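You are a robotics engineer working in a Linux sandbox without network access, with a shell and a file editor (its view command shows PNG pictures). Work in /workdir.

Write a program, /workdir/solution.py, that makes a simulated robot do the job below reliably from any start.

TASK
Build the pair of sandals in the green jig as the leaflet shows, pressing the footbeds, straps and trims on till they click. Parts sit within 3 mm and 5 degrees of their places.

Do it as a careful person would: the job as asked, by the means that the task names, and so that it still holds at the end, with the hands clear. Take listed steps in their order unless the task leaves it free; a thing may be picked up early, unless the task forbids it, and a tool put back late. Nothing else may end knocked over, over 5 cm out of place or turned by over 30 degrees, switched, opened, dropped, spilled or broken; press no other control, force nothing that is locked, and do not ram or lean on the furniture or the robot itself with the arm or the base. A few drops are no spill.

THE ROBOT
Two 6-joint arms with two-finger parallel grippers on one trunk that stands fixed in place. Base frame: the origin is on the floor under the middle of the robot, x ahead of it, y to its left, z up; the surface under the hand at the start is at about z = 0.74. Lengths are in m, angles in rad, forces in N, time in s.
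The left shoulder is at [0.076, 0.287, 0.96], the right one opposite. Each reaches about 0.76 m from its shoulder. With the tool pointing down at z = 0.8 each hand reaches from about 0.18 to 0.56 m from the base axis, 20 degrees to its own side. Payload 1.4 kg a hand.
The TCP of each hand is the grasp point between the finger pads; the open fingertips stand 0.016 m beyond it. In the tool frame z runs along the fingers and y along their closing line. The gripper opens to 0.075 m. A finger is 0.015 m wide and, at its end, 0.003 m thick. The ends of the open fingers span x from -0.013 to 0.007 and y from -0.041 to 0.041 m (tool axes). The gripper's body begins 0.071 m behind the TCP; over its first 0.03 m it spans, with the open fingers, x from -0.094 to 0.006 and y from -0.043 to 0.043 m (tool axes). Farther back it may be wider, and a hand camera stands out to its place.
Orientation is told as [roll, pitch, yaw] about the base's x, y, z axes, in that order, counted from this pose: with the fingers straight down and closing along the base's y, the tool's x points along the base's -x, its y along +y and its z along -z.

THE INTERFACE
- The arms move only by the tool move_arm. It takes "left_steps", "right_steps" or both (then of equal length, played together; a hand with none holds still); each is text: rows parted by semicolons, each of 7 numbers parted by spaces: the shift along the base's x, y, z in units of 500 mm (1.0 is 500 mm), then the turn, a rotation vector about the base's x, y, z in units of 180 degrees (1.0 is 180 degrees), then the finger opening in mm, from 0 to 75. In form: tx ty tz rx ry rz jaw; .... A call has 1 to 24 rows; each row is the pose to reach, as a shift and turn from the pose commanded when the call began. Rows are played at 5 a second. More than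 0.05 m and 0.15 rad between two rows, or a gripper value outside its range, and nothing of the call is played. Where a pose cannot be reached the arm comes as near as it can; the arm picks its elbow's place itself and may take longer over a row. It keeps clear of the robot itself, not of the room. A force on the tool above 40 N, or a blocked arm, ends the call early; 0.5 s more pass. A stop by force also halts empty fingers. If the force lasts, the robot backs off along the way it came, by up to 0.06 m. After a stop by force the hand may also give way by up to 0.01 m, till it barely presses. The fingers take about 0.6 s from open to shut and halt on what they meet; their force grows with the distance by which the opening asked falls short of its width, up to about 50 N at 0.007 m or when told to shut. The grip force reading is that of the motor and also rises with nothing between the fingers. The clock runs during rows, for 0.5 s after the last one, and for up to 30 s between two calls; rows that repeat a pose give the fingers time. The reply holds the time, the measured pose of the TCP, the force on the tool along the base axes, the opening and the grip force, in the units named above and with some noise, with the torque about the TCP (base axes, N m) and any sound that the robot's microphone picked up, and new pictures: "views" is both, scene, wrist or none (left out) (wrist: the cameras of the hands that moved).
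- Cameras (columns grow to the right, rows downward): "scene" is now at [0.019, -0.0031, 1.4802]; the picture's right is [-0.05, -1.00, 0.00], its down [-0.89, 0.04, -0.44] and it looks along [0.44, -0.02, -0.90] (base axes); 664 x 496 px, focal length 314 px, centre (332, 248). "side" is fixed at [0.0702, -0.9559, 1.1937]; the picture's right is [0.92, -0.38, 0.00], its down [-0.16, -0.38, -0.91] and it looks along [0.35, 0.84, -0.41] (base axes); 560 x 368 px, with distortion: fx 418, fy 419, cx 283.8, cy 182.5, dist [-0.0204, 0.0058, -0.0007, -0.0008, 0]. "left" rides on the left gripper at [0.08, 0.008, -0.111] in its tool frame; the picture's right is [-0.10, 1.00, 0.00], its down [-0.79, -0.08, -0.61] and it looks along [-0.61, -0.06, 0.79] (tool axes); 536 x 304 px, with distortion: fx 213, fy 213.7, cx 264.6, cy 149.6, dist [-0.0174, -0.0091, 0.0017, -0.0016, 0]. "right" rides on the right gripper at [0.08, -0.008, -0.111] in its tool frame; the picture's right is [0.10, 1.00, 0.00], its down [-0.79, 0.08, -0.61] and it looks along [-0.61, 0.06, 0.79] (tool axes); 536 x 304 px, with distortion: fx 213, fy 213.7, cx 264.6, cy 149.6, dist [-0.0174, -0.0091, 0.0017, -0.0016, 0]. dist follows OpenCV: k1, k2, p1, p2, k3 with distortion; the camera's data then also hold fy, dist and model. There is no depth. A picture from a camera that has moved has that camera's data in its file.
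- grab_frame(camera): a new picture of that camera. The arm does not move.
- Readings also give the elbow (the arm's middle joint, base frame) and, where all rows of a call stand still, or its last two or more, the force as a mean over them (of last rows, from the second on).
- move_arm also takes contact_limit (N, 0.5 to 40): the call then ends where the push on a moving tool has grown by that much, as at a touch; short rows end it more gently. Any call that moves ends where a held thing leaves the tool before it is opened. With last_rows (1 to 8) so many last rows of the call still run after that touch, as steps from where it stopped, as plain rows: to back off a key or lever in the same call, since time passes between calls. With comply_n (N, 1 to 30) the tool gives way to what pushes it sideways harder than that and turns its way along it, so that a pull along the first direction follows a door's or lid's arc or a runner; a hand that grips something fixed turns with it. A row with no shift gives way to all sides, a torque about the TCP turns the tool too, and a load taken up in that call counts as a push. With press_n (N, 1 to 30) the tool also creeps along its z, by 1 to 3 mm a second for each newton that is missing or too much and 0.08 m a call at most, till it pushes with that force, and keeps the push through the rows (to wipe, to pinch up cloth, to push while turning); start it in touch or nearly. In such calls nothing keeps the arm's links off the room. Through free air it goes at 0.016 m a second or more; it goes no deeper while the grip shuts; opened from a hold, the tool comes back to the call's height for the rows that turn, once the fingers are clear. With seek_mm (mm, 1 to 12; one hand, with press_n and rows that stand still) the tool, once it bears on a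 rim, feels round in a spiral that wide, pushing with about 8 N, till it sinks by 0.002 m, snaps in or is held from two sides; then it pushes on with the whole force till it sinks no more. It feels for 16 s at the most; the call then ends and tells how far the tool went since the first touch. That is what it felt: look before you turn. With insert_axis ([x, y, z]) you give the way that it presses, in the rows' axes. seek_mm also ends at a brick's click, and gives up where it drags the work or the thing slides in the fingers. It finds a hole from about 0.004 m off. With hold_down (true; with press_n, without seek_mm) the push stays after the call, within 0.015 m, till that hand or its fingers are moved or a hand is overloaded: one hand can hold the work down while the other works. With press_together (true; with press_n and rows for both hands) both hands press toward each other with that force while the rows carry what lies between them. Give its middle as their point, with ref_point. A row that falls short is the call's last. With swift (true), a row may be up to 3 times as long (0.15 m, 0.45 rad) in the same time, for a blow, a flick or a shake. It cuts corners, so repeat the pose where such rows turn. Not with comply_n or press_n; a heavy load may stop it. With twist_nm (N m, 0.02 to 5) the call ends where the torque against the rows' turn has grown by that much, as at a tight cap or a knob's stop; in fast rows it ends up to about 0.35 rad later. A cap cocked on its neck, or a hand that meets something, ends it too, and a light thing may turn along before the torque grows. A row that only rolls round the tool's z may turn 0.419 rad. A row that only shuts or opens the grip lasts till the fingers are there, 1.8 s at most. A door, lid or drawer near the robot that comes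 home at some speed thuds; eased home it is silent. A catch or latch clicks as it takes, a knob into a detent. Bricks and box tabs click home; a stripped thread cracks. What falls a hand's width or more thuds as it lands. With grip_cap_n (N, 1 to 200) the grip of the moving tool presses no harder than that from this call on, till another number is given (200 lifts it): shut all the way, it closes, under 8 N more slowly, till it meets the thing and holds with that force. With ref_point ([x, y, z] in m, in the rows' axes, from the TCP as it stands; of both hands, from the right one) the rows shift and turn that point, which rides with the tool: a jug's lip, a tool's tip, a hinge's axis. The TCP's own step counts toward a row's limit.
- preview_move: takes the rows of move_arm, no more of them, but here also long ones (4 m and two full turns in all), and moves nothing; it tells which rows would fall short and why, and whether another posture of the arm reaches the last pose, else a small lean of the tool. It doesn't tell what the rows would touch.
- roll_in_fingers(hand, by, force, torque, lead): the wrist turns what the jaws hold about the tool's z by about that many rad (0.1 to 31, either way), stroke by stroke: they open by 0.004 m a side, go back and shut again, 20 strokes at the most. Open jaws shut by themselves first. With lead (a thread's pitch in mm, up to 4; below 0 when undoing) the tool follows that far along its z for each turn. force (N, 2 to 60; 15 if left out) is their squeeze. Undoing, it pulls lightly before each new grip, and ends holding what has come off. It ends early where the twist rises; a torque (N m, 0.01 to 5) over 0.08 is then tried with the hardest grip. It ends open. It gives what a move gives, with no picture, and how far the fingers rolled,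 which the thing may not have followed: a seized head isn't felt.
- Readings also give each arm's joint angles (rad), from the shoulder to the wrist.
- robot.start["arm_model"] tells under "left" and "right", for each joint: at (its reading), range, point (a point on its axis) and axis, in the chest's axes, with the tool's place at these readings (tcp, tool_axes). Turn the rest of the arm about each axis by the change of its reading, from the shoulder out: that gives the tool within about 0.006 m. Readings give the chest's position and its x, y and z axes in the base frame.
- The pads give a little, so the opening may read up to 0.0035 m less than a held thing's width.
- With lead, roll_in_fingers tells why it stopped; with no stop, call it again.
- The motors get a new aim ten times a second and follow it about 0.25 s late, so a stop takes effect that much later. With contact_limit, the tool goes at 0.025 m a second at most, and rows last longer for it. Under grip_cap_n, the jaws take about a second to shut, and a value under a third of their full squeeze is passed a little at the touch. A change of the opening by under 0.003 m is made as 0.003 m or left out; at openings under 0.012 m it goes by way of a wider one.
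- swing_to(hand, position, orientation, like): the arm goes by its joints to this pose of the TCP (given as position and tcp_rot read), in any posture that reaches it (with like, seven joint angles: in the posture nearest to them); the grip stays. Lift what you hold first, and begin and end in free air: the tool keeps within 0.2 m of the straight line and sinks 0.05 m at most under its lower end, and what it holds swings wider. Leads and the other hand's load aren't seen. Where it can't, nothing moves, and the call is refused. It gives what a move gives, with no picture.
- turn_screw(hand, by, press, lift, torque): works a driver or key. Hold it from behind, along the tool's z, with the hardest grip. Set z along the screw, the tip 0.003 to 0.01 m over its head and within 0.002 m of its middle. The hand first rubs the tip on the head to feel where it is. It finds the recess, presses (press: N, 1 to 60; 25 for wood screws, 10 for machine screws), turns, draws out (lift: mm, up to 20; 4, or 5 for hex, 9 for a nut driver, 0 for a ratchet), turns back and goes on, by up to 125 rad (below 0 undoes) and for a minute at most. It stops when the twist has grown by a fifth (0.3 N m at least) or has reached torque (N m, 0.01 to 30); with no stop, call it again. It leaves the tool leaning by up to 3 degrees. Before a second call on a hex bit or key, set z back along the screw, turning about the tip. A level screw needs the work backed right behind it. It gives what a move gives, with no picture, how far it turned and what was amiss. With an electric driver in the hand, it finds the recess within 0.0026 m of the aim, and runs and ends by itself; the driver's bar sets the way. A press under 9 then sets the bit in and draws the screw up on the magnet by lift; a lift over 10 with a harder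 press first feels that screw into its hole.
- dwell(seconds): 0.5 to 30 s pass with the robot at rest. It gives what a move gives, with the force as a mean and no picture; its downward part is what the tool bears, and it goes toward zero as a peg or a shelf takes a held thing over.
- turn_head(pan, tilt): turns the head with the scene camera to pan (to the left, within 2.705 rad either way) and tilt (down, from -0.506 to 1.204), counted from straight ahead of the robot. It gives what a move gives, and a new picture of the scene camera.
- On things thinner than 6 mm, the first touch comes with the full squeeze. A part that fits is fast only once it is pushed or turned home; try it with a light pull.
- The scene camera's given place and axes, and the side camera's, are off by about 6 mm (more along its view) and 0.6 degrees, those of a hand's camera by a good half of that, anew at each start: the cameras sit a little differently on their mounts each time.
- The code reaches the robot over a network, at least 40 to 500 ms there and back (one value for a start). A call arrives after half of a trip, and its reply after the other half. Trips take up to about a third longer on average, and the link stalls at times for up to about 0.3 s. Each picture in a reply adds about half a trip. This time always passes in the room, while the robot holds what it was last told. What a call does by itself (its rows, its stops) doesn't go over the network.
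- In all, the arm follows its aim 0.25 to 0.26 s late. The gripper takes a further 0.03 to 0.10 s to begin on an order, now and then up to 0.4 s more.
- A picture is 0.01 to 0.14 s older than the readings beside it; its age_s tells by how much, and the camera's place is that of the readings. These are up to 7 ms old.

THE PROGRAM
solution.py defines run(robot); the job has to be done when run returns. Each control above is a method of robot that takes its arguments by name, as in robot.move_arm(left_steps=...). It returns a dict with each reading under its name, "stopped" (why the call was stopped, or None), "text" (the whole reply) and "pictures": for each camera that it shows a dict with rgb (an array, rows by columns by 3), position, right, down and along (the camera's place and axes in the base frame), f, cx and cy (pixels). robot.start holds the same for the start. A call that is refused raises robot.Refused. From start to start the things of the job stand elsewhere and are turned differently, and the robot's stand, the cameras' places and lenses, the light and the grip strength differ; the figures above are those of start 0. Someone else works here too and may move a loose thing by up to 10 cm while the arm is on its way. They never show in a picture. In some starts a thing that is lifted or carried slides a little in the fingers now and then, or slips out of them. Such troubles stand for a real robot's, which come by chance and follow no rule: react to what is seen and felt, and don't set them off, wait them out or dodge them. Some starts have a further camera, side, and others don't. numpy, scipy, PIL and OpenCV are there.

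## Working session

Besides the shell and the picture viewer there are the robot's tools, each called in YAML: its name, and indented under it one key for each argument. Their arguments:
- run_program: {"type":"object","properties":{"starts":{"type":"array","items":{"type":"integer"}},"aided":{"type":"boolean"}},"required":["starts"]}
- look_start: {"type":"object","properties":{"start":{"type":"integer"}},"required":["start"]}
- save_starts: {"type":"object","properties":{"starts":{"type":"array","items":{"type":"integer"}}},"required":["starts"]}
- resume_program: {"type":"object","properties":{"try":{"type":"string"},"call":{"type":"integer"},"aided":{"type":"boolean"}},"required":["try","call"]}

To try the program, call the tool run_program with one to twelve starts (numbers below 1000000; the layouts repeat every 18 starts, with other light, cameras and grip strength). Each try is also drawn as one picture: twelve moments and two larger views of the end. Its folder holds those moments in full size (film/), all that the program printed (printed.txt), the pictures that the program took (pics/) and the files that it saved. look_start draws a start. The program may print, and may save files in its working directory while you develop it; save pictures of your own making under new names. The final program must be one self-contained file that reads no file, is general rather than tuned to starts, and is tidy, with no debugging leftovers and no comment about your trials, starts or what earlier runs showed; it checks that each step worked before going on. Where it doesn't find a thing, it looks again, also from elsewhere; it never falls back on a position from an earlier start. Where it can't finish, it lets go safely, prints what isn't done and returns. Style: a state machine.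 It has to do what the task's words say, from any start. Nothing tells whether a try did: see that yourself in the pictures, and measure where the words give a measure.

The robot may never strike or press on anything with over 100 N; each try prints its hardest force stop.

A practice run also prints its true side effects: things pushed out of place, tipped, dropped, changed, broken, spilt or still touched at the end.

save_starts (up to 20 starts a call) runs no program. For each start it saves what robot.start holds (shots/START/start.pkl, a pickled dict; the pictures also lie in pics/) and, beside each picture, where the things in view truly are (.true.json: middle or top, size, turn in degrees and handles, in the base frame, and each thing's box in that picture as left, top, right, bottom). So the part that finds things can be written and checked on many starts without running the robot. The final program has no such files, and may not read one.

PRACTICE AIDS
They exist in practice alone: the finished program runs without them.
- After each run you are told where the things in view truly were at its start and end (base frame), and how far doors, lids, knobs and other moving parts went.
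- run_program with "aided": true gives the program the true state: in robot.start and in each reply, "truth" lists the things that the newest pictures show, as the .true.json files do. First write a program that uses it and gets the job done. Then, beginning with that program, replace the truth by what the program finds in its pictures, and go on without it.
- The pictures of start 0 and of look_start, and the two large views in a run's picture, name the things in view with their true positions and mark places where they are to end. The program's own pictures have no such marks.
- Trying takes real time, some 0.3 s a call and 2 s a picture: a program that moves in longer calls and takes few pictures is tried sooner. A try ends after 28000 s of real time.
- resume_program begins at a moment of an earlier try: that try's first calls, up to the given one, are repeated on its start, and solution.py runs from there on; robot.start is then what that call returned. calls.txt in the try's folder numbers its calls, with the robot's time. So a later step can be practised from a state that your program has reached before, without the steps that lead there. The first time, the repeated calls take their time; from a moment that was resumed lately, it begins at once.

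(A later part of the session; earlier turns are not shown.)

```bash
cd /workdir && cat src/k_states.py
```

```text
# ---------------------------------------------------------------- the job

ENTRIES = {"outsole": 5, "cork": 26, "footbed": 6} | dict.fromkeys(STRAPS, TAB) | dict.fromkeys(TRIMS, POST)
SNAPPING = KINDS[2:]
LEANING, PUSHES = 6, (11, 16, 22, 28, 34)


class Assembly:
    """The state machine. Each state is a method that acts, checks, and returns the next state."""

    PATIENCE = 12

    def __init__(self, robot):
        self.rig = Rig(robot)
        self.pilot, self.arms = Pilot(self.rig), self.rig.arms
        self.place = self.spots = self.unseen = None
        self.arm = self.part = self.side = self.pick = self.step = None
        self.early, self.taboos, self.aim = False, [], np.zeros(2)
        self.setbacks = self.looks = self.pushes = self.snaps = 0

    def run(self):
        state = self.survey
        while state:
            try:
                state = state()
            except (Trouble, self.rig.robot.Refused) as trouble:
                print(f"Setback: {trouble}")
                self.setbacks += 1
                state = None if state == self.finish else self.finish if self.setbacks > self.PATIENCE else self.recover
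        self.report()

    @property
    def hold(self):
        return self.pilot.hold

    @property
    def goal(self):
        return self.place.place_of(self.part.kind, self.side)

    @property
    def snapped(self):
        return self.rig.snaps > self.snaps

    def space(self, without, finished=False):
        """The room for the hands as it is, or as it will be once the straps stand on the sandals."""
        return Space(self.arms, self.place.terrain(without, (*SOLE_HEIGHTS, *STRAPS) if finished else None), self.taboos)

    def planner(self, grasps=None):
        part = self.part
        held = [self.hold.grasp._replace(tool=invert(self.hold.relative), cost=np.inf)] if self.hold else []
        space = self.space([part], self.early and part.kind in TRIMS)
        rescues = space.rescues(part) if part.stray and not self.hold else []
        return Planner(space, self.place.bench, part, self.goal, grasps or grasps_of(*part.identity) + rescues + held)

    def travel(self, arm, tool):
        """Moves one hand far; the other one makes room unless it holds the part."""
        self.pilot.terrain = self.place.terrain()
        if not (self.hold and self.hold.arm is not arm):
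            self.pilot.park(self.arms[-arm.side])
        self.pilot.travel(arm, tool)

    def venture(self, arm, tool, height=HOVER):
        """Travels to above a pose; should the step fail there, the next plan prefers another pose."""
        self.taboos.append((arm.side, tool))
        self.travel(arm, hovering(tool, height))

    # -- getting to know the bench

    def survey(self):
        for arm in self.arms.values():
            arm.find_fingers(self.rig.look(arm))
            self.pilot.park(arm)
        for pan, tilt in ((0.0, 1.0), (0.1, 0.9), (-0.1, 1.1)):
            picture = Picture(self.rig.call("turn_head", pan=pan, tilt=tilt)["pictures"]["scene"])
            jig = find_jig(picture)
            if jig is not None:
                self.place = Workplace(self.arms, picture, jig)
                self.place.observe(picture, tiles(picture))
                return self.calibrate
        raise Trouble("the jig is not to be seen")

    def calibrate(self):
        """Each hand looks at the jig from the postures that tell the most about its arm's errors."""
        calibration = self.place.calibration
        for arm in self.arms.values():
            for view in range(10):
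                done = sum(sighting[0] is arm for sighting in calibration.sightings)
                if done == 6:
                    break
                self.pilot.terrain = self.place.terrain()
                marks = apply(self.place.jig, level(circle(0.11, corners=16), 0))
                tools, shown = self.pilot.outlooks(arm, marks, 0.02 if done else 0.045)
                best = np.argsort(-shown.sum(1))[:40 if done else 1]
                self.travel(arm, max(tools[best], key=lambda tool: calibration.gain(arm, arm.rough_joints(tool))))
                self.place.locate(arm, self.rig.look(arm))
            else:
                raise Trouble(f"the {arm.name} camera does not find the jig")
        self.place.loose = []
        self.place.map_bench(self.overview())
        self.widen_search()
        return self.search

    def overview(self):
        """Parks the arms, and looks over the whole bench with the head."""
        for arm in self.arms.values():
            self.pilot.park(arm)
        picture = Picture(self.rig.robot.grab_frame(camera="scene")["pictures"]["scene"])
        doubt = reframe(invert(self.place.jig) @ picture.pose) @ spread((5, 5, 8), 0.5)
        found = hunt(picture, self.place.work(), self.place.jig, doubt, 0.6, tries=10)
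        if found.support > 0.4:
            picture.pose = self.place.jig @ invert(found.pose) @ picture.pose
        self.place.observe(picture, tiles(picture))
        self.place.rummage(picture)
        return picture

    def widen_search(self):
        """Weighs each spot of the bench by how likely an unseen part lies there."""
        self.spots = Terrain.grid()[64:320:8, 100:620:8].reshape(-1, 3)
        x, y = apply(invert(self.place.jig), self.spots)[:, :2].T
        self.unseen = np.where((abs(y) < 0.62) & (x > -0.27) & (x < 0.3), np.where(x < -0.03, 1, 0.2), 0)
        self.unseen[(abs(x) < 0.13) & (abs(y) < 0.12)] = 0
        self.unseen *= np.where(abs(y) < 0.45, 1, 0.3)
        for point in self.place.lost.values():
            self.unseen += 300 * np.exp(-(norm((self.spots - point)[:, :2]) / 0.11) ** 2)
        self.looks = 0

    def search(self):
        """Looks with the hands' cameras where nothing has been seen closely, till all parts are known."""
        if not self.place.missing() or self.looks >= 12:
            return self.choose
        self.looks += 1
        if self.place.lost and self.looks == 3:
            self.overview()
            return self.search
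        self.pilot.terrain = self.place.terrain()
        options = []
        for arm in self.arms.values():
            tools, shown = self.pilot.outlooks(arm, self.spots, 0.03)
            gains = shown @ self.unseen * (1 if arm.side in self.pilot.parked else 1.5)
            options.append((gains.max(), arm, tools[gains.argmax()], shown[gains.argmax()]))
        _, arm, tool, shown = max(options, key=lambda option: option[0])
        arm.jaw = WIDEST
        self.travel(arm, tool)
        picture = self.rig.scan(arm)
        self.place.observe(picture, tiles(picture), self.place.missing())
        self.place.rummage(picture)
        self.unseen[shown] *= np.where(self.unseen[shown] > 2, 0.3, 0.1)
        return self.search

    # -- fetching a part

    def choose(self):
        """Takes the next step of the leaflet, with the part and the sandal that are easiest."""
        kinds = [kind for kind in KINDS if any(kind not in built for built in self.place.built.values())]
        if not kinds:
            return self.finish
        for self.part, self.side, self.early, way in self.options(kinds[0]):
            self.pick = way(self.planner())
            if self.pick:
                self.arm = self.pick.arm
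                return self.approach
        for part in self.place.loose:
            if part.stray:
                self.lose(part)
        self.place.lost = dict.fromkeys(self.place.missing(), self.place.jig[:3, 3]) | self.place.lost
        self.overview()
        self.widen_search()
        self.setbacks += 1
        raise Trouble(f"no {kinds[0]} is found within reach")

    def options(self, kind):
        """What may be done next, the most pressing first: part, sandal, whether it is too early, and the way to plan."""
        due = [(part, side) for part in self.place.loose if part.kind == kind or {part.kind, kind} <= set(TRIMS)
               for side in self.place.sides_for(part)]
        due.sort(key=lambda option: (not option[0].stray, KINDS.index(option[0].kind), option[0] is not self.part,
                                     option[1] != getattr(self.arm, "side", 1)))
        others = [part for part in self.place.loose if all(part is not option[0] for option in due)]
        later = self.space(self.place.loose, finished=True)
        yield from self.clearings(part for part in others if self.place.on_jig(part.centre) or part.kind in TRIMS
                                  and not np.isfinite(later.takings(part.pose, grasps_of(*part.identity))).any())
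        for stray in sorted({part.stray for part, _ in due}, reverse=True):
            chosen = [(part, side) for part, side in due if part.stray == stray]
            yield from ((part, side, False, Planner.best_pick) for part, side in chosen)
            yield from ((part, side, False, Planner.best_drag) for part, side in chosen
                        if stray or kind in ("cork", "footbed", *TRIMS))
            self.setbacks += 1
            yield from self.clearings(other for other in self.place.loose if any(other.crowds(part) for part, _ in chosen))

    def clearings(self, parts):
        """Options that only move parts to a better spot: out of the way, or from where the straps would shut them in."""
        for part in parts:
            yield part, self.place.sides_for(part)[0], True, lambda plan: plan.early_pick(self.space([plan.part]))

    def approach(self):
        """Hovers over the part, and makes sure that it lies there as thought."""
        arm, expected, grasp = self.arm, self.part, self.pick.grasp
        arm.jaw = grasp.opening
        self.venture(arm, expected.pose @ grasp.tool)
        picture = self.rig.scan(arm)
        self.place.observe(picture, expected.centre[None, :2])
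        found = [part for part in self.place.loose if part.identity == expected.identity and part.overlaps(expected)]
        if not found:
            self.lose(expected)
            self.place.observe(picture, tiles(picture), [expected.identity])
            self.place.rummage(picture)
            raise Trouble(f"the {expected.kind} is not where it was seen")
        self.part = found[0]
        change = misfit(expected.kind, expected.pose, self.part.pose)
        if norm(change[:3]) > 0.008 or norm(change[3:]) > 6 * DEG:
            self.taboos.pop()
            return self.choose
        self.part.pose = expected.pose @ from_vector(change)
        small = self.part.kind in TRIMS and not self.part.stray
        return self.drag if any(self.pick.slide) else self.take_trim if small else self.take

    def lose(self, part, placement=None):
        """Notes that a part is no longer known, and where it was last."""
        self.place.forget(part)
        self.place.lost[part.identity] = apply(part.pose if placement is None else placement, part.shape.middle)
        self.pilot.hold = None
        self.widen_search()

    def drag(self):
        """Draws a part nearer, or off what it leans on, with the fingertips on its top."""
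        arm, tool = self.arm, self.part.pose @ self.pick.grasp.tool
        self.rig.steer(arm, hovering(tool, 6 * MM), 3 * MM, 3 * MM)
        self.rig.stroke(arm, tool, np.linspace(np.zeros(3), self.pick.slide, 20), LEANING)
        way = offset(tool, arm.tool)
        self.rig.glide(arm, hovering(arm.tool), 0.015)
        self.part.pose = shift(*way[:2]) @ self.part.pose
        if self.part.stray:
            self.lose(self.part)
        self.setbacks += 1
        return self.search

    def take(self):
        arm, part, grasp = self.arm, self.part, self.pick.grasp
        self.rig.steer(arm, hovering(part.pose @ grasp.tool, 0.018), across=2 * MM, upright=4 * MM)
        lying = self.find_lying(part.pose, (2, 2, 1), (0.5, 0.5, 2))
        self.rig.lower(arm, shift(z=-1 * MM * (part.kind in TRIMS)) @ lying @ grasp.tool, 0.006)
        self.seize(lying)
        return self.lift

    def take_trim(self):
        """A trim's distance from the camera is best known while it still lies on the bench."""
        arm, part, grasp = self.arm, self.part, self.pick.grasp
        self.rig.steer(arm, hovering(part.pose @ grasp.tool, 0.014), across=2 * MM, upright=4 * MM)
        lying = self.find_lying(part.pose, (3, 3, 0.1), (0.1, 0.1, 3))
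        self.rig.lower(arm, lying @ grasp.tool, 0.004)
        self.seize(lying)
        squared = part.kind == "buckle" and not grasp.fitting_cost
        yaw = heading(arm.tool @ invert(grasp.tool) if squared else lying)
        lying = self.find_lying(shift(*self.hold.pose[:2, 3], TABLE) @ turn(z=yaw), (1.5, 1.5, 0.1), (0.1, 0.1, 0.5 if squared else 2))
        self.hold.taken = self.hold.relative = invert(arm.tool) @ lying
        return self.lift

    def find_lying(self, placement, shifts, turns):
        """The part's pose, as the hand sees it from close by."""
        found = fit([self.rig.look(self.arm)], [(self.part.shape, SAME)], placement, upright_spread(placement, shifts, turns),
                    self.arm.fingers + self.place.around(self.part), shaded=True)
        return found.pose if found.support > CLEAR[self.part.kind] else placement

    def seize(self, placement):
        """Grips the part where it lies; it is left there if the fingers do not stand as they should."""
        self.close(self.arm, self.pick.grasp, placement)
        if not self.hold.firm:
            self.let_go(self.arm, self.pick.grasp.opening)
            self.lose(self.part, placement)
            raise Trouble(f"the {self.arm.name} hand has missed the {self.part.kind}")

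    def close(self, arm, grasp, placement):
        """Shuts the fingers on the part, gently at first, as they draw it to their middle; once more if they stick."""
        relative = invert(arm.tool) @ placement
        self.place.forget(self.part)
        self.pilot.hold = Hold(arm, self.part, grasp, shift(y=-(relative @ grasp.tool)[1, 3]) @ relative)
        for stages in (((grasp.width + 4 * MM, 10), (0, 10), (0, 200)), ((grasp.loosened, 200), (0, 200))):
            for opening, force in stages:
                try:
                    self.rig.grip(arm, opening, force)
                except Trouble:
                    self.rig.take_stock(arm)
            if self.hold.firm:
                break

    def lift(self):
        """Lifts the part; one that lies partly under the robot's stand is drawn out on the way."""
        hold = self.hold
        half, full = hovering(hold.arm.tool, HOVER / 2), hovering(hold.arm.tool)
        x, y, _ = apply(half @ hold.relative, hold.shape.points).T
        out = shift(max(STAND[1, 0] + 0.015 - x[abs(y) < STAND[1, 1] + 0.015].min(initial=1), 0))
        self.rig.glide(hold.arm, [half, out @ half, out @ full], 0.015)
        return self.inspect

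    def inspect(self):
        """Finds how the part sits in the fingers, and plans the way on from there."""
        hold = self.hold
        if not hold.firm or not hold.find(self.rig.look(hold.arm)):
            self.put_aside()
            raise Trouble(f"the {hold.kind} is not held as it should be")
        self.step = self.planner().next_step(hold.arm.side, self.early or hold.spent)
        if self.step is None:
            self.put_aside()
            raise Trouble(f"there is no way to go on with the {hold.kind}")
        self.pushes, self.snaps = 0, self.rig.snaps
        return {"fit": self.bring, "rest": self.rest, "pass": self.hand_over}[self.step.action]

    def put_aside(self):
        """Sets whatever is between the fingers down on a bare spot, and lets go."""
        arm, hold = self.hold.arm, self.hold
        tool = self.planner().last_resort(arm, hold.pose) if arm.opening > 0.6 * MM else None
        if tool is not None:
            self.travel(arm, hovering(tool))
            self.rig.glide(arm, tool, 0.01, free=False)
        self.lose(self.part, hold.pose)
        self.let_go(arm, hold.grasp.opening)

    def let_go(self, arm, opening):
        self.rig.grip(arm, opening)
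        self.pilot.hold = None
        self.rig.glide(arm, hovering(arm.tool), 0.01)

    # -- changing the grasp

    def rest(self):
        hold, spot = self.hold, self.step.pose
        self.venture(hold.arm, spot @ invert(hold.relative))
        hold.find(self.rig.look(hold.arm))
        self.rig.glide(hold.arm, hovering(spot @ invert(hold.relative), 0.01))
        self.rig.glide(hold.arm, shift(z=-3 * MM) @ spot @ invert(hold.relative), 0.005, free=False)
        self.let_go(hold.arm, hold.grasp.opening)
        self.part = Part(*self.part.identity, spot, self.part.score, 2 * MM, stray=hold.spent and hold.kind in TRIMS)
        self.setbacks += hold.spent
        self.place.loose.append(self.part)
        return self.choose

    def hand_over(self):
        hold, grasp = self.hold, self.step.grasp
        giver, taker = hold.arm, self.arms[-hold.arm.side]
        self.venture(giver, self.step.pose @ invert(hold.relative), 0)
        hold.find(self.rig.look(giver))
        taker.jaw = grasp.opening
        self.venture(taker, hold.pose @ grasp.tool @ shift(z=-HOVER), 0)
        offered = [(hold.shape, SAME), *fingers(invert(hold.relative), giver.opening)]
        seen = hunt(self.rig.look(taker), offered, hold.pose, spread(4, 2), 0.6, taker.fingers, 10)
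        if seen.support < 0.3:
            raise Trouble(f"the {taker.name} hand does not see the {self.part.kind} in the other one")
        self.rig.steer(taker, seen.pose @ grasp.tool @ shift(z=-0.025), 2 * MM, 3 * MM)
        seen = fit([self.rig.look(taker)], offered, seen.pose, spread(1.5, 1), taker.fingers, shaded=True)
        self.rig.steer(taker, seen.pose @ grasp.tool, 1.5 * MM, 1.5 * MM, pace=0.008)
        self.close(taker, grasp, seen.pose)
        self.arm = taker
        if not self.hold.firm:
            self.pilot.hold = hold
            self.rig.grip(taker, grasp.opening)
            self.rig.glide(taker, taker.tool @ shift(z=-HOVER), 0.01)
            raise Trouble(f"the {taker.name} hand has missed the {self.part.kind}")
        self.rig.grip(giver, hold.grasp.opening)
        self.rig.glide(giver, giver.tool @ shift(z=-HOVER), 0.012)
        self.pilot.park(giver)
        return self.inspect

    # -- building it in

    @property
    def target(self):
        """The part's place, turned as the plan has it."""
        return min(self.goal @ symmetries(self.part.kind), key=lambda place: abs(place - self.step.pose)[:3, :3].sum())

    def over(self, height):
        """The tool's pose that holds the part this many mm over the point aimed at."""
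        return self.target @ shift(*self.aim, height * MM) @ invert(self.hold.relative)

    def measure(self):
        """Finds hand, sandal and held part in one picture; returns how the part stands to its place."""
        hold = self.hold
        picture = self.rig.look(hold.arm)
        self.place.locate(hold.arm, picture, [(hold.shape, hold.relative)])
        if self.place.built[self.side]:
            self.place.find_sandal(picture, self.side, [hold.body, *hold.arm.fingers])
        hold.find(picture, self.place.work(self.place.jig))
        return invert(self.target) @ hold.pose

    def bring(self):
        arm, entry = self.hold.arm, ENTRIES[self.part.kind]
        self.aim = self.hold.best_aim()
        self.venture(arm, self.over(0), (entry + 35) * MM)
        self.rig.steer(arm, self.over(entry + 14), 3 * MM, 4 * MM)
        self.measure()
        return self.align

    def align(self):
        hold, entry = self.hold, ENTRIES[self.part.kind]
        self.rig.steer(hold.arm, self.over(entry + 7), 1.5 * MM, 2.5 * MM)
        self.measure()
        if hold.spent or not hold.firm:
            self.rig.glide(hold.arm, self.over(entry + 35))
            raise Trouble(f"the {hold.kind} does not go into its place in this grasp")
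        self.rig.steer(hold.arm, self.over(entry + 3), 0.8 * MM, 2 * MM)
        return self.insert

    def insert(self):
        """Lets the part straight down; where it stands on a rim, a light push may still slip it in."""
        hold, entry = self.hold, ENTRIES[self.part.kind]
        self.rig.glide(hold.arm, self.over(min(entry - 6, 0.6 * entry)), 0.002, free=False)
        if (invert(self.target) @ hold.pose)[2, 3] > (entry - 4) * MM:
            self.rig.bear_down(hold.arm, self.over(0), 4)
        if not self.entered():
            return self.withdraw
        if hold.kind in SNAPPING:
            return self.press
        self.rig.glide(hold.arm, self.over(-4), 0.004, free=False)
        return self.release

    def entered(self):
        """Whether the held part has gone in, with all of its underside."""
        if self.snapped:
            return True
        standing, points = self.measure(), self.hold.shape.points
        highest = apply(standing, points[points[:, 2] < 0.5 * MM])[:, 2].max()
        entry = ENTRIES[self.part.kind]
        return norm(standing[:2, 3]) < 5 * MM and highest < max(0.75 * entry, entry - 4) * MM

    def withdraw(self):
        hold = self.hold
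        hold.missed(invert(self.target) @ hold.arm.tool)
        self.rig.glide(hold.arm, self.over(ENTRIES[hold.kind] + 10), 0.005, free=False)
        self.aim = hold.best_aim()
        return self.align

    def push_home(self, arm, tool):
        """Pushes in short strokes, harder each time, till the part snaps in, the hand slips or the arm can do no more."""
        try:
            self.rig.bear_down(arm, tool, LEANING)
            start = arm.tool
            for force in PUSHES:
                if not self.snapped and norm(offset(start, arm.tool)[:3]) < 6 * MM:
                    self.rig.bear_down(arm, tool, force, LEANING)
            self.rig.bear_down(arm, tool, 1)
        except Trouble:
            self.rig.take_stock(arm)

    def press(self):
        self.push_home(self.hold.arm, self.over(0))
        return self.release if self.snapped or self.part.kind not in TRIMS and self.entered() else self.withdraw

    def release(self):
        hold = self.hold
        self.part = Part(*self.part.identity, hold.pose, 1, 1 * MM, stray=True)
        self.place.loose.append(self.part)
        self.let_go(hold.arm, hold.grasp.loosened)
        return self.verify

    def find_in_place(self):
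        """Finds the part that has been let go on its sandal; returns whether it did."""
        arm, part = self.arm, self.part
        picture = self.rig.look(arm)
        self.place.locate(arm, picture, [(part.shape, invert(arm.tool) @ self.goal)])
        found = hunt(picture, [(part.shape, SAME)], self.goal, spread(2, 2), 0.7,
                     arm.fingers + self.place.work(self.place.jig), 8, shaded=True)
        part.pose = found.pose
        return found.support > CLEAR[part.kind]

    def verify(self):
        """Looks whether the part sits in its place; one that has not snapped in is pushed again."""
        part, seen = self.part, self.find_in_place()
        miss = misfit(part.kind, self.goal, part.pose)
        beside = norm(miss[:2]) > (5 if part.kind == "cork" else 2.5) * MM
        if not self.snapped and (not seen or beside or miss[2] > 4 * MM or norm(miss[3:5]) > 4 * DEG):
            if not seen:
                self.lose(part, self.goal)
            raise Trouble(f"the {part.kind} does not sit in its place")
        if part.kind in SNAPPING and not self.snapped:
            return self.push
        if part.kind == "outsole":
            self.place.outsoles[self.side] = self.place.outsoles[self.side] @ from_vector(miss * (1, 1, 0, 0, 0, 1))
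        self.place.forget(part)
        self.place.built[self.side].append(part.kind)
        self.place.lost = {identity: point for identity, point in self.place.lost.items() if identity in self.place.missing()}
        self.setbacks, self.taboos = 0, []
        return self.search

    def push(self):
        """Pushes a part home with the fingertips, in the posture in which an arm is strongest."""
        pick = self.planner(touches_of(*self.part.identity)).best_push()
        self.pushes += 1
        if not pick or self.pushes > 2:
            raise Trouble(f"the {self.part.kind} has not snapped in")
        self.arm = arm = pick.arm
        arm.jaw = pick.grasp.opening
        self.venture(arm, self.goal @ pick.grasp.tool)
        self.rig.steer(arm, shift(z=0.018) @ self.goal @ pick.grasp.tool, 2 * MM, 3 * MM)
        tool = (self.part.pose if self.find_in_place() else self.goal) @ pick.grasp.tool
        self.rig.steer(arm, shift(z=5 * MM) @ tool, 0.8 * MM, 2.5 * MM)
        self.rig.glide(arm, shift(z=-5 * MM) @ tool, 0.003, free=False)
        self.push_home(arm, tool)
        self.let_go(arm, arm.jaw)
        return self.verify

    # -- trouble, and the end

    def recover(self):
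        for arm in self.arms.values():
            if arm.adrift:
                self.rig.take_stock(arm)
                self.rig.glide(arm, shift(z=0.03) @ arm.tool, 0.01, free=False)
        if self.place is None:
            return self.survey
        if self.unseen is None:
            return self.calibrate
        return self.inspect if self.hold else self.search

    def finish(self):
        if self.hold:
            self.put_aside()
        if self.place:
            self.pilot.terrain = self.place.terrain()
        for arm in self.arms.values():
            self.pilot.park(arm)

    def report(self):
        left = [f"{NAMES[side]} {kind}" for kind in KINDS for side in SIDES
                if not self.place or kind not in self.place.built[side]]
        print("Not built in: " + ", ".join(left) if left else "Both sandals are built.")


def run(robot):
    Assembly(robot).run()
```

```bash
cd /workdir && cat src/i_plan.py
```

```text
# ---------------------------------------------------------------- grasps and routes

class Grasp(NamedTuple):
    """A tool pose in a part's frame, and what speaks against it in general and for fitting the part."""
    tool: np.ndarray
    width: float
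    opening: float
    cost: float = 0.0
    fitting_cost: float = 0.0

    @property
    def loosened(self):
        return min(self.opening, self.width + 0.014)


def from_above(x, y, tip_height, yaw, tilt):
    """A tool pose with the pads over a point (mm) and the fingertips' lowest edge at a height."""
    tool = turn(z=yaw) @ turn(y=-tilt) @ DOWNWARD @ shift(z=-12.5 * MM)
    lowest = apply(tool, [(x * MM, 0, FINGER[0, 0] * MM) for x in FINGER[0, 3:]])[:, 2].min()
    return shift(x * MM, y * MM, tip_height * MM - lowest) @ tool


TILTS = np.radians([-22, -10, 0, 10, 20, 29, 37, 44])


def peg_grasps():
    """The rubber outsole is taken by its front peg, so that it keeps its shape."""
    for yaw, tilt in itertools.product(np.radians(range(0, 360, 20)), TILTS):
        yield Grasp(from_above(*PEGS[0], 14, yaw, tilt), 7.6 * MM, 28 * MM)


def sole_grasps(kind, side):
    """Across the waist or the heel; a shallow grasp serves where the sole lies on or beside something."""
    deep, shallow = (6, 13) if kind == "cork" else (1, 5.5)
    for (x, y, yaw, cost), end, tilt, (height, opening, extra) in itertools.product(
            ((-24, 4, 3, 0), (-63, 1.8, 4, 1.5)), (0, 180), TILTS, ((deep, 75, 0), (deep, 66, 1), (shallow, 68, 4))):
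        yield Grasp(from_above(x, side * y, height, (side * yaw + end) * DEG, tilt), 56 * MM, opening * MM, cost + extra)


def strap_grasps(kind):
    """Across both legs, of which only those from above can fit the strap, and pinches on the arch's wall."""
    _, band, _, wide, shoulder, crown = STRAPS[kind]
    width = (2 * wide + WALL) * MM
    for tilt in range(-135, 136, 9):
        if -30 < tilt < 50:
            yield Grasp(from_above(0, 0, max(shoulder - 7, 12.5), 0, tilt * DEG), width, WIDEST)
        else:
            tool = shift(z=max(shoulder, 19) * MM) @ turn(y=-tilt * DEG) @ DOWNWARD @ shift(2 * MM, 0, -9 * MM)
            yield Grasp(tool, width, WIDEST, 0, np.inf)
    for angle, end, tilt in itertools.product(np.radians([45, 90, 135]), (0, np.pi), (-15, 0, 15, 30, 42)):
        y = np.cos(angle) * (wide - 7.6) + np.sign(np.round(np.cos(angle), 3)) * 7.6
        z = shoulder + np.sin(angle) * (crown - shoulder)
        normal = np.arctan2(np.sin(angle) * (wide - 7.6), np.cos(angle) * (crown - shoulder))
        tool = turn(y=-np.pi / 2) @ from_above(z, y, band / 2 - 8, normal + end, tilt * DEG)
        yield Grasp(tool, WALL * MM, 17 * MM, 0.6 * abs(np.cos(angle)), np.inf)


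def trim_grasps(kind):
    """A trim may spin in a grasp across its corners, which only serves to move it to a better spot."""
    sides = {"flower": [(30, 26.5, 0), (0, 28, np.inf)], "dome": [(0, 15.6, 0)],
             "buckle": [(0, 33, 0), (90, 29, 0), (40, 38, np.inf), (-40, 38, np.inf)]}[kind]
    spares = (16,) if kind == "dome" else (16, 9)
    for (yaw, width, cost), tilt, spare in itertools.product(sides, (-45 * DEG, -38 * DEG, -30 * DEG, *TILTS), spares):
        tool = from_above(0, 0, 1.5, yaw * DEG, tilt)
        yield Grasp(tool, width * MM, (width + spare) * MM, min(cost, 2) + (16 - spare) / 4, cost)


def righting_grasps(kind):
    """For a trim that has tumbled over."""
    for way, grasp in itertools.product(tumbles(kind), trim_grasps(kind)):
        if not grasp.fitting_cost:
            yield grasp._replace(tool=invert(way) @ grasp.tool, fitting_cost=np.inf)


def rescue_grasps(kind):
    """For a strap that lies anyhow: across its band or its wall, at points all along it and from all sides."""
    line, band = strap_line(kind), STRAPS[kind].band
    for k, angle, end in itertools.product((1, 2, 4, 6, 8), np.radians(range(0, 360, 15)), (0, np.pi)):
        along, tool = line[k + 1] - line[k], turn(y=angle) @ turn(z=end) @ shift(2 * MM, 0, -8 * MM)
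        wall = shift(0, *(line[k] + along / 2) * MM) @ turn(x=np.arctan2(along[1], along[0]) - np.pi / 2)
        yield Grasp(wall @ tool, WALL * MM, 17 * MM, 1.5, np.inf)
        yield Grasp(wall @ turn(z=np.pi / 2) @ tool, band * MM, (band + 14) * MM, 1, np.inf)


@functools.cache
def grasps_of(kind, side, rescue=False):
    if rescue:
        grasps = rescue_grasps(kind) if kind in STRAPS else righting_grasps(kind)
    elif kind in SOLE_HEIGHTS:
        grasps = peg_grasps() if kind == "outsole" else sole_grasps(kind, side)
    else:
        grasps = strap_grasps(kind) if kind in STRAPS else trim_grasps(kind)
    body = skin(shape_of(kind, side), 2.5 * MM)
    return [grasp._replace(tool=symmetry @ grasp.tool) for grasp in grasps
            if gaps(carry(grasp.tool, hand_balls(grasp.opening)), body) > 1.5 * MM for symmetry in symmetries(kind)]


def touches_of(kind, side):
    """The nearly shut fingertips on the middle of a part's top; on a strap they straddle its post."""
    top = shape_of(kind, side).points[:, 2].max() / MM - (POST if kind in STRAPS else 0)
    return [Grasp(from_above(0, 0, top, yaw, tilt), 0, (9 if kind in STRAPS else 5) * MM)
            for yaw, tilt in itertools.product(np.radians(range(0, 360, 20)), (*TILTS, 50 * DEG))]


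def nudges_of(part):
    """The same for a part that lies anyhow: on a high point near its middle."""
    points = carry(part.pose, skin(part.shape, 2.5 * MM))[:, :3]
    point = points[(points[:, 2] - 0.8 * norm((points - part.centre)[:, :2])).argmax()]
    return [Grasp(invert(part.pose) @ from_above(*point / MM, yaw, tilt), 0, 5 * MM)
            for yaw, tilt in itertools.product(np.radians(range(0, 360, 20)), TILTS)]


def ramp(value, good, bad):
    """0 up to a good value, 1 at a bad one, and without bound beyond it."""
    share = np.maximum((value - good) / (bad - good), 0)
    return np.where(share > 1, np.inf, share ** 2)


def awkwardness(kind, tools):
    """What speaks against grasps in which a hand from above can't bring the part near to one of its stances."""
    return 10 * np.maximum(leaning(kind, -tools[:, :3, 2]) - 45 * DEG, 0)


class Space:
    """Rates hand poses by how well an arm reaches them and how freely the hand stands there.

    Other work at the bench's ends may overhang in ways that one picture can't tell, so the hand had better keep in.
    """

    DEPTHS = FINGER[0, 0] * MM - hand_balls(0)[:, 2]
    OWN_PLACE = 0.58

    def __init__(self, arms, terrain, taboos=()):
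        self.arms, self.terrain, self.taboos = arms, terrain, taboos

    def takings(self, placements, grasps):
        """The cost of each hand's each grasp, for one or many poses of a part."""
        tools, _, openings, costs, _ = map(np.array, zip(*grasps))
        return costs + [self.cost(self.arms[side], placements[..., None, :, :] @ tools, openings) for side in SIDES]

    def rescues(self, part, count=60):
        """The best of the further grasps that are free to take a stray strap or trim."""
        if part.kind in SOLE_HEIGHTS:
            return []
        grasps = grasps_of(*part.identity, True)
        costs = self.takings(part.pose, grasps).min(0) + awkwardness(part.kind, np.array([grasp.tool for grasp in grasps]))
        return [grasps[k] for k in np.argsort(costs)[:count] if np.isfinite(costs[k])]

    def cost(self, arm, tools, openings, steepest=52 * DEG, airborne=False, spare=0.0):
        """A hand comes to a pose from above, or along its fingers if the pose is airborne."""
        shape = tools.shape[:-2]
        tools, openings = tools.reshape(-1, 4, 4), np.broadcast_to(openings, shape).ravel()
        costs = 1.5 * ramp(np.arccos(np.clip(-tools[:, 2, 2], -1, 1)), 0, steepest)
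        for back, weight in ((0, 2), (HOVER, 1)):
            left = np.isfinite(costs)
            poses = tools[left] @ shift(z=-back) if airborne else hovering(tools[left], back)
            joints = arm.rough_joints(poses)
            extra = weight * ramp(leeway(joints), 0.15, 0.02)
            extra += ramp(-arm.side * joints[:, 0], *(0.7, 0.95) if airborne else (1.1, 1.45))
            within = np.isfinite(extra)
            extra[within] += 2 * ramp(berth(arm.side, joints[within], openings[left][within]) - spare, 0.022, 0.003)
            costs[left] += extra
        left = np.flatnonzero(np.isfinite(costs))
        for chosen in np.array_split(left, len(left) // 5000 + 1):
            balls, margin = carry(tools[chosen], hand_balls(openings[chosen])), 0.05 * self.DEPTHS + spare
            tight = self.terrain.clearance(balls, margin + 2 * MM, margin - 1 * MM)
            margin = margin + 0.07 * self.DEPTHS
            loose = self.terrain.clearance(balls, margin + 6 * MM, margin - 2 * MM)
            outermost = np.where(balls[..., 2] - balls[..., 3] < TABLE + 0.15, abs(balls[..., 1]) + balls[..., 3], 0).max(-1)
            costs[chosen] += np.where(tight < 0, np.inf, np.clip(-loose / (6 * MM), 0, 1.5))
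            costs[chosen] += np.maximum((outermost - self.OWN_PLACE) / 0.03, 0) ** 2
        for side, tool in self.taboos:
            if side == arm.side:
                costs += 3 * np.exp(-(((tools - tool) / (0.3, 0.3, 0.3, 0.025)) ** 2).sum((1, 2)))
        return costs.reshape(shape)


class Pick(NamedTuple):
    """How to get at a part; with a slide, it is only dragged that far."""
    arm: Arm
    grasp: Grasp
    slide: tuple = ()


class Step(NamedTuple):
    """What to do next with a held part: fit it, rest it on the bench, or pass it to the other hand's grasp."""
    action: str
    pose: np.ndarray
    grasp: Grasp = None


class Planner:
    """The cheapest way of a part to its place, by value iteration over holds, rests and handovers."""

    REST, PASS, LAST_RESORT = 6.0, 7.0, 30.0

    def __init__(self, space, bench, part, goal, grasps):
        self.arms, self.space, self.bench, self.part, self.grasps = space.arms, space, bench, part, grasps
        self.tools, _, self.openings, self.costs, fitting_costs = map(np.array, zip(*grasps))
        self.goals = goal @ symmetries(part.kind)
        self.fits = {side: self.fitting(arm) + fitting_costs for side, arm in self.arms.items()}
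        self.values = {side: fits.min(0) for side, fits in self.fits.items()}
        self.choices = {side: [self.fits[side]] for side in SIDES}

    def fitting(self, arm):
        """Also counts how far the soft wrist would give under the push."""
        tools = self.goals[:, None] @ self.tools
        costs = self.space.cost(arm, tools, [grasp.loosened for grasp in self.grasps], 55 * DEG)
        _, places, axes = chain(arm.side, arm.rough_joints(tools))
        levers = norm(np.cross(axes[..., 3:, :], tools[..., None, :3, 3] - places[..., 3:, :])[..., 2])
        return costs + (levers / (0.2 if self.part.kind in ("outsole", "cork") else 0.09)) ** 2

    @property
    def prospects(self):
        """The cost of the way on from each hand's each grasp; a stray part is better put aside than left."""
        worst = self.LAST_RESORT + awkwardness(self.part.kind, self.tools) if self.part.stray else np.inf
        return np.minimum([self.values[side] for side in SIDES], worst)

    def cheapest(self, totals, grasps):
        hand, grasp = np.unravel_index(totals.argmin(), totals.shape)
        return Pick(self.arms[SIDES[hand]], grasps[grasp]) if np.isfinite(totals.min()) else None

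    def best_pick(self):
        """The first hand and grasp of the best way from where the part lies; None where there is no way."""
        takings = self.space.takings(self.part.pose, self.grasps)
        if (takings + self.prospects).min() > self.REST:
            self.add_detours()
        return self.cheapest(takings + self.prospects, self.grasps)

    def early_pick(self, present):
        """The same for a part that is taken in the present space, and only moved to a better spot."""
        takings = present.takings(self.part.pose, self.grasps)
        if np.isfinite(takings).any():
            self.add_detours()
            takings += [self.choices[side][1].min(0, initial=np.inf) for side in SIDES]
        return self.cheapest(takings, self.grasps)

    def best_push(self):
        return self.cheapest(np.array([self.fits[side][0] for side in SIDES]), self.grasps)

    def best_drag(self):
        """A hand, its touch and a slide after which the part can be taken; a stray part sinks on the way."""
        self.add_detours()
        part, start = self.part, self.part.pose
        touches = nudges_of(part) if part.stray else touches_of(*part.identity)
        slides = np.array([shift(*end) for length in (0.06, 0.1) for end in circle(length, corners=16)])
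        onward = (self.space.takings(slides @ start, self.grasps) + self.prospects[:, None]).min((0, 2))
        way = start + np.multiply.outer((0, 0.15, 0.3, 0.6, 1), slides @ start - start)
        if part.stray:
            footing = np.minimum(self.space.terrain.clearance(self.footprints(way), 0, 0), 0)
            onward = np.minimum(onward, 2 * self.LAST_RESORT) - footing.sum(0) / (2 * MM)
            touch = apply(start @ touches[0].tool, (0, 0, FINGER[0, 0] * MM))
            slides[:, 2, 3] = np.clip(part.points[:, 2].min() + np.ptp(part.shape.points, axis=0).min() - touch[2], -0.015, 0)
        else:
            onward[~self.bare(way[2:], 4 * MM).all(0)] = np.inf
        totals = self.space.takings(start, touches)[:, None] + self.space.takings(slides @ start, touches) + 2 * onward[:, None]
        best = totals.min((0, 2)).argmin()
        pick = self.cheapest(totals[:, best], touches)
        return pick and pick._replace(slide=slides[best, :3, 3])

    def next_step(self, side, only_rest=False):
        """What to do with the part that this hand holds in the last of the grasps; None where there is no way."""
        if only_rest or self.values[side][-1] > self.REST:
            self.add_detours()
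        options = [choice[:, -1] for choice in self.choices[side]]
        action = 1 if only_rest else np.argmin([option.min(initial=np.inf) for option in options])
        if not np.isfinite(options[action]).any():
            return None
        place = options[action].argmin()
        if action < 2:
            return Step("rest", self.spots[place]) if action else Step("fit", self.goals[place])
        taker = (self.in_air[-side][place] + self.costs + self.values[-side] + self.pairs[-1]).argmin()
        return Step("pass", self.air[place], self.grasps[taker])

    def last_resort(self, arm, placement):
        """A tool pose that has the held part just over a bare spot, and as near to a stance as the hand can turn it."""
        grasp, body = self.grasps[-1], skin(self.part.shape, self.part.shape.radius / 8)
        ways = np.array([placement, *(turn(y=tilt * DEG) @ DOWNWARD @ invert(grasp.tool) for tilt in range(-60, 61, 4))])
        hand = carry(ways @ grasp.tool, hand_balls(grasp.opening))
        lowest = np.c_[carry(ways, body)[..., 2], hand[..., 2] - hand[..., 3] - 0.05 * Space.DEPTHS].min(1)
        ways[:, :3, 3] -= np.c_[ways[:, :2, 3], lowest - 1 * MM]
        askew, drops = leaning(self.part.kind, ways[:, 2, :3]), carry(ways, body)[..., 2].min(1)
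        for way in ways[np.argsort(askew ** 2 + (drops / 0.045) ** 2)]:
            tools = self.free_spots([way], 0.025) @ grasp.tool
            costs = self.space.cost(arm, tools, grasp.opening, 120 * DEG) + 3 * norm(tools[:, :3, 3] - arm.tool[:3, 3])
            if np.isfinite(costs).any():
                return tools[costs.argmin()]
        return None

    def add_detours(self):
        if len(self.choices[1]) > 1:
            return
        self.spots, self.air = self.free_spots([stance for stance, _ in stances(self.part.kind)]), self.meeting_poses()
        resting = {side: self.space.cost(arm, self.spots[:, None] @ self.tools, self.openings)
                   for side, arm in self.arms.items()}
        self.in_air = {side: self.space.cost(arm, self.air[:, None] @ self.tools, self.openings, 95 * DEG, True, 0.02)
                       for side, arm in self.arms.items()}
        self.pairs = self.pair_costs()
        crowding = 1.5 * (self.space.terrain.clearance(self.footprints(self.spots), 0.02, -3 * MM) < 0)
        for _ in range(3):
            onward = np.min([(resting[side] + self.costs + self.values[side]).min(1) for side in SIDES], 0) + crowding
            for side in SIDES:
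                taking = self.in_air[-side] + self.costs + self.values[-side]
                passed = np.full(taking.shape, np.inf)
                for taker in np.flatnonzero(np.isfinite(taking).any(0)):
                    rows = np.isfinite(taking[:, taker])
                    passed[rows] = np.minimum(passed[rows], taking[rows, taker, None] + self.pairs[:, taker])
                self.choices[side] = [self.fits[side], self.REST + resting[side] + onward[:, None],
                                      self.PASS + self.in_air[side] + passed]
            self.values = {side: np.vstack(self.choices[side]).min(0) for side in SIDES}

    def footprints(self, placements):
        return carry(placements, skin(self.part.shape, 14 * MM))

    def bare(self, placements, margin):
        """Whether the part would lie on the bench there, clear of all else."""
        balls = self.footprints(placements)
        return (self.space.terrain.clearance(balls, margin, -3 * MM) > 0) & self.bench.inner[Terrain.cells(balls)].all(-1)

    def free_spots(self, ways, margin=9 * MM, count=700):
        """Poses in which the part may be set down in one of these ways."""
        random = np.random.default_rng(0)
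        spots = np.tile(np.eye(4), (12000, 1, 1))
        spots[:, :3, :3] = Rotation.from_euler("z", random.uniform(0, 2 * np.pi, len(spots))).as_matrix()
        spots[:, :3, 3] = random.uniform((0.2, -0.55, TABLE), (0.62, 0.55, TABLE), (len(spots), 3))
        spots = spots @ np.array(ways)[random.integers(len(ways), size=len(spots))]
        return spots[self.bare(spots, margin)][:count]

    def meeting_poses(self, count=2500):
        """Poses in the air at which the part may change hands."""
        if self.part.kind not in (*STRAPS, "cork", "footbed"):
            return np.zeros((0, 4, 4))
        random = np.random.default_rng(0)
        poses = np.tile(np.eye(4), (count, 1, 1))
        poses[:, :3, :3] = Rotation.random(count, rng=random).as_matrix()
        poses[:, :3, 3] = random.uniform((0.28, -0.15, 0.84), (0.48, 0.15, 0.96), (count, 3))
        return poses[self.space.terrain.clearance(self.footprints(poses), 0.02, 0.03) > 0]

    def pair_costs(self):
        """For each giving grasp (rows) and taking grasp, by the gap between the two hands."""
        costs = np.full((len(self.tools),) * 2, np.inf)
        if len(self.air):
            takers = carry(self.tools, hand_balls(self.openings))
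            for row, giver in enumerate(carry(self.tools, hand_balls(self.openings))):
                costs[row] = 3 * ramp(gaps(giver, takers), 0.014, 0.005)
        return costs
```

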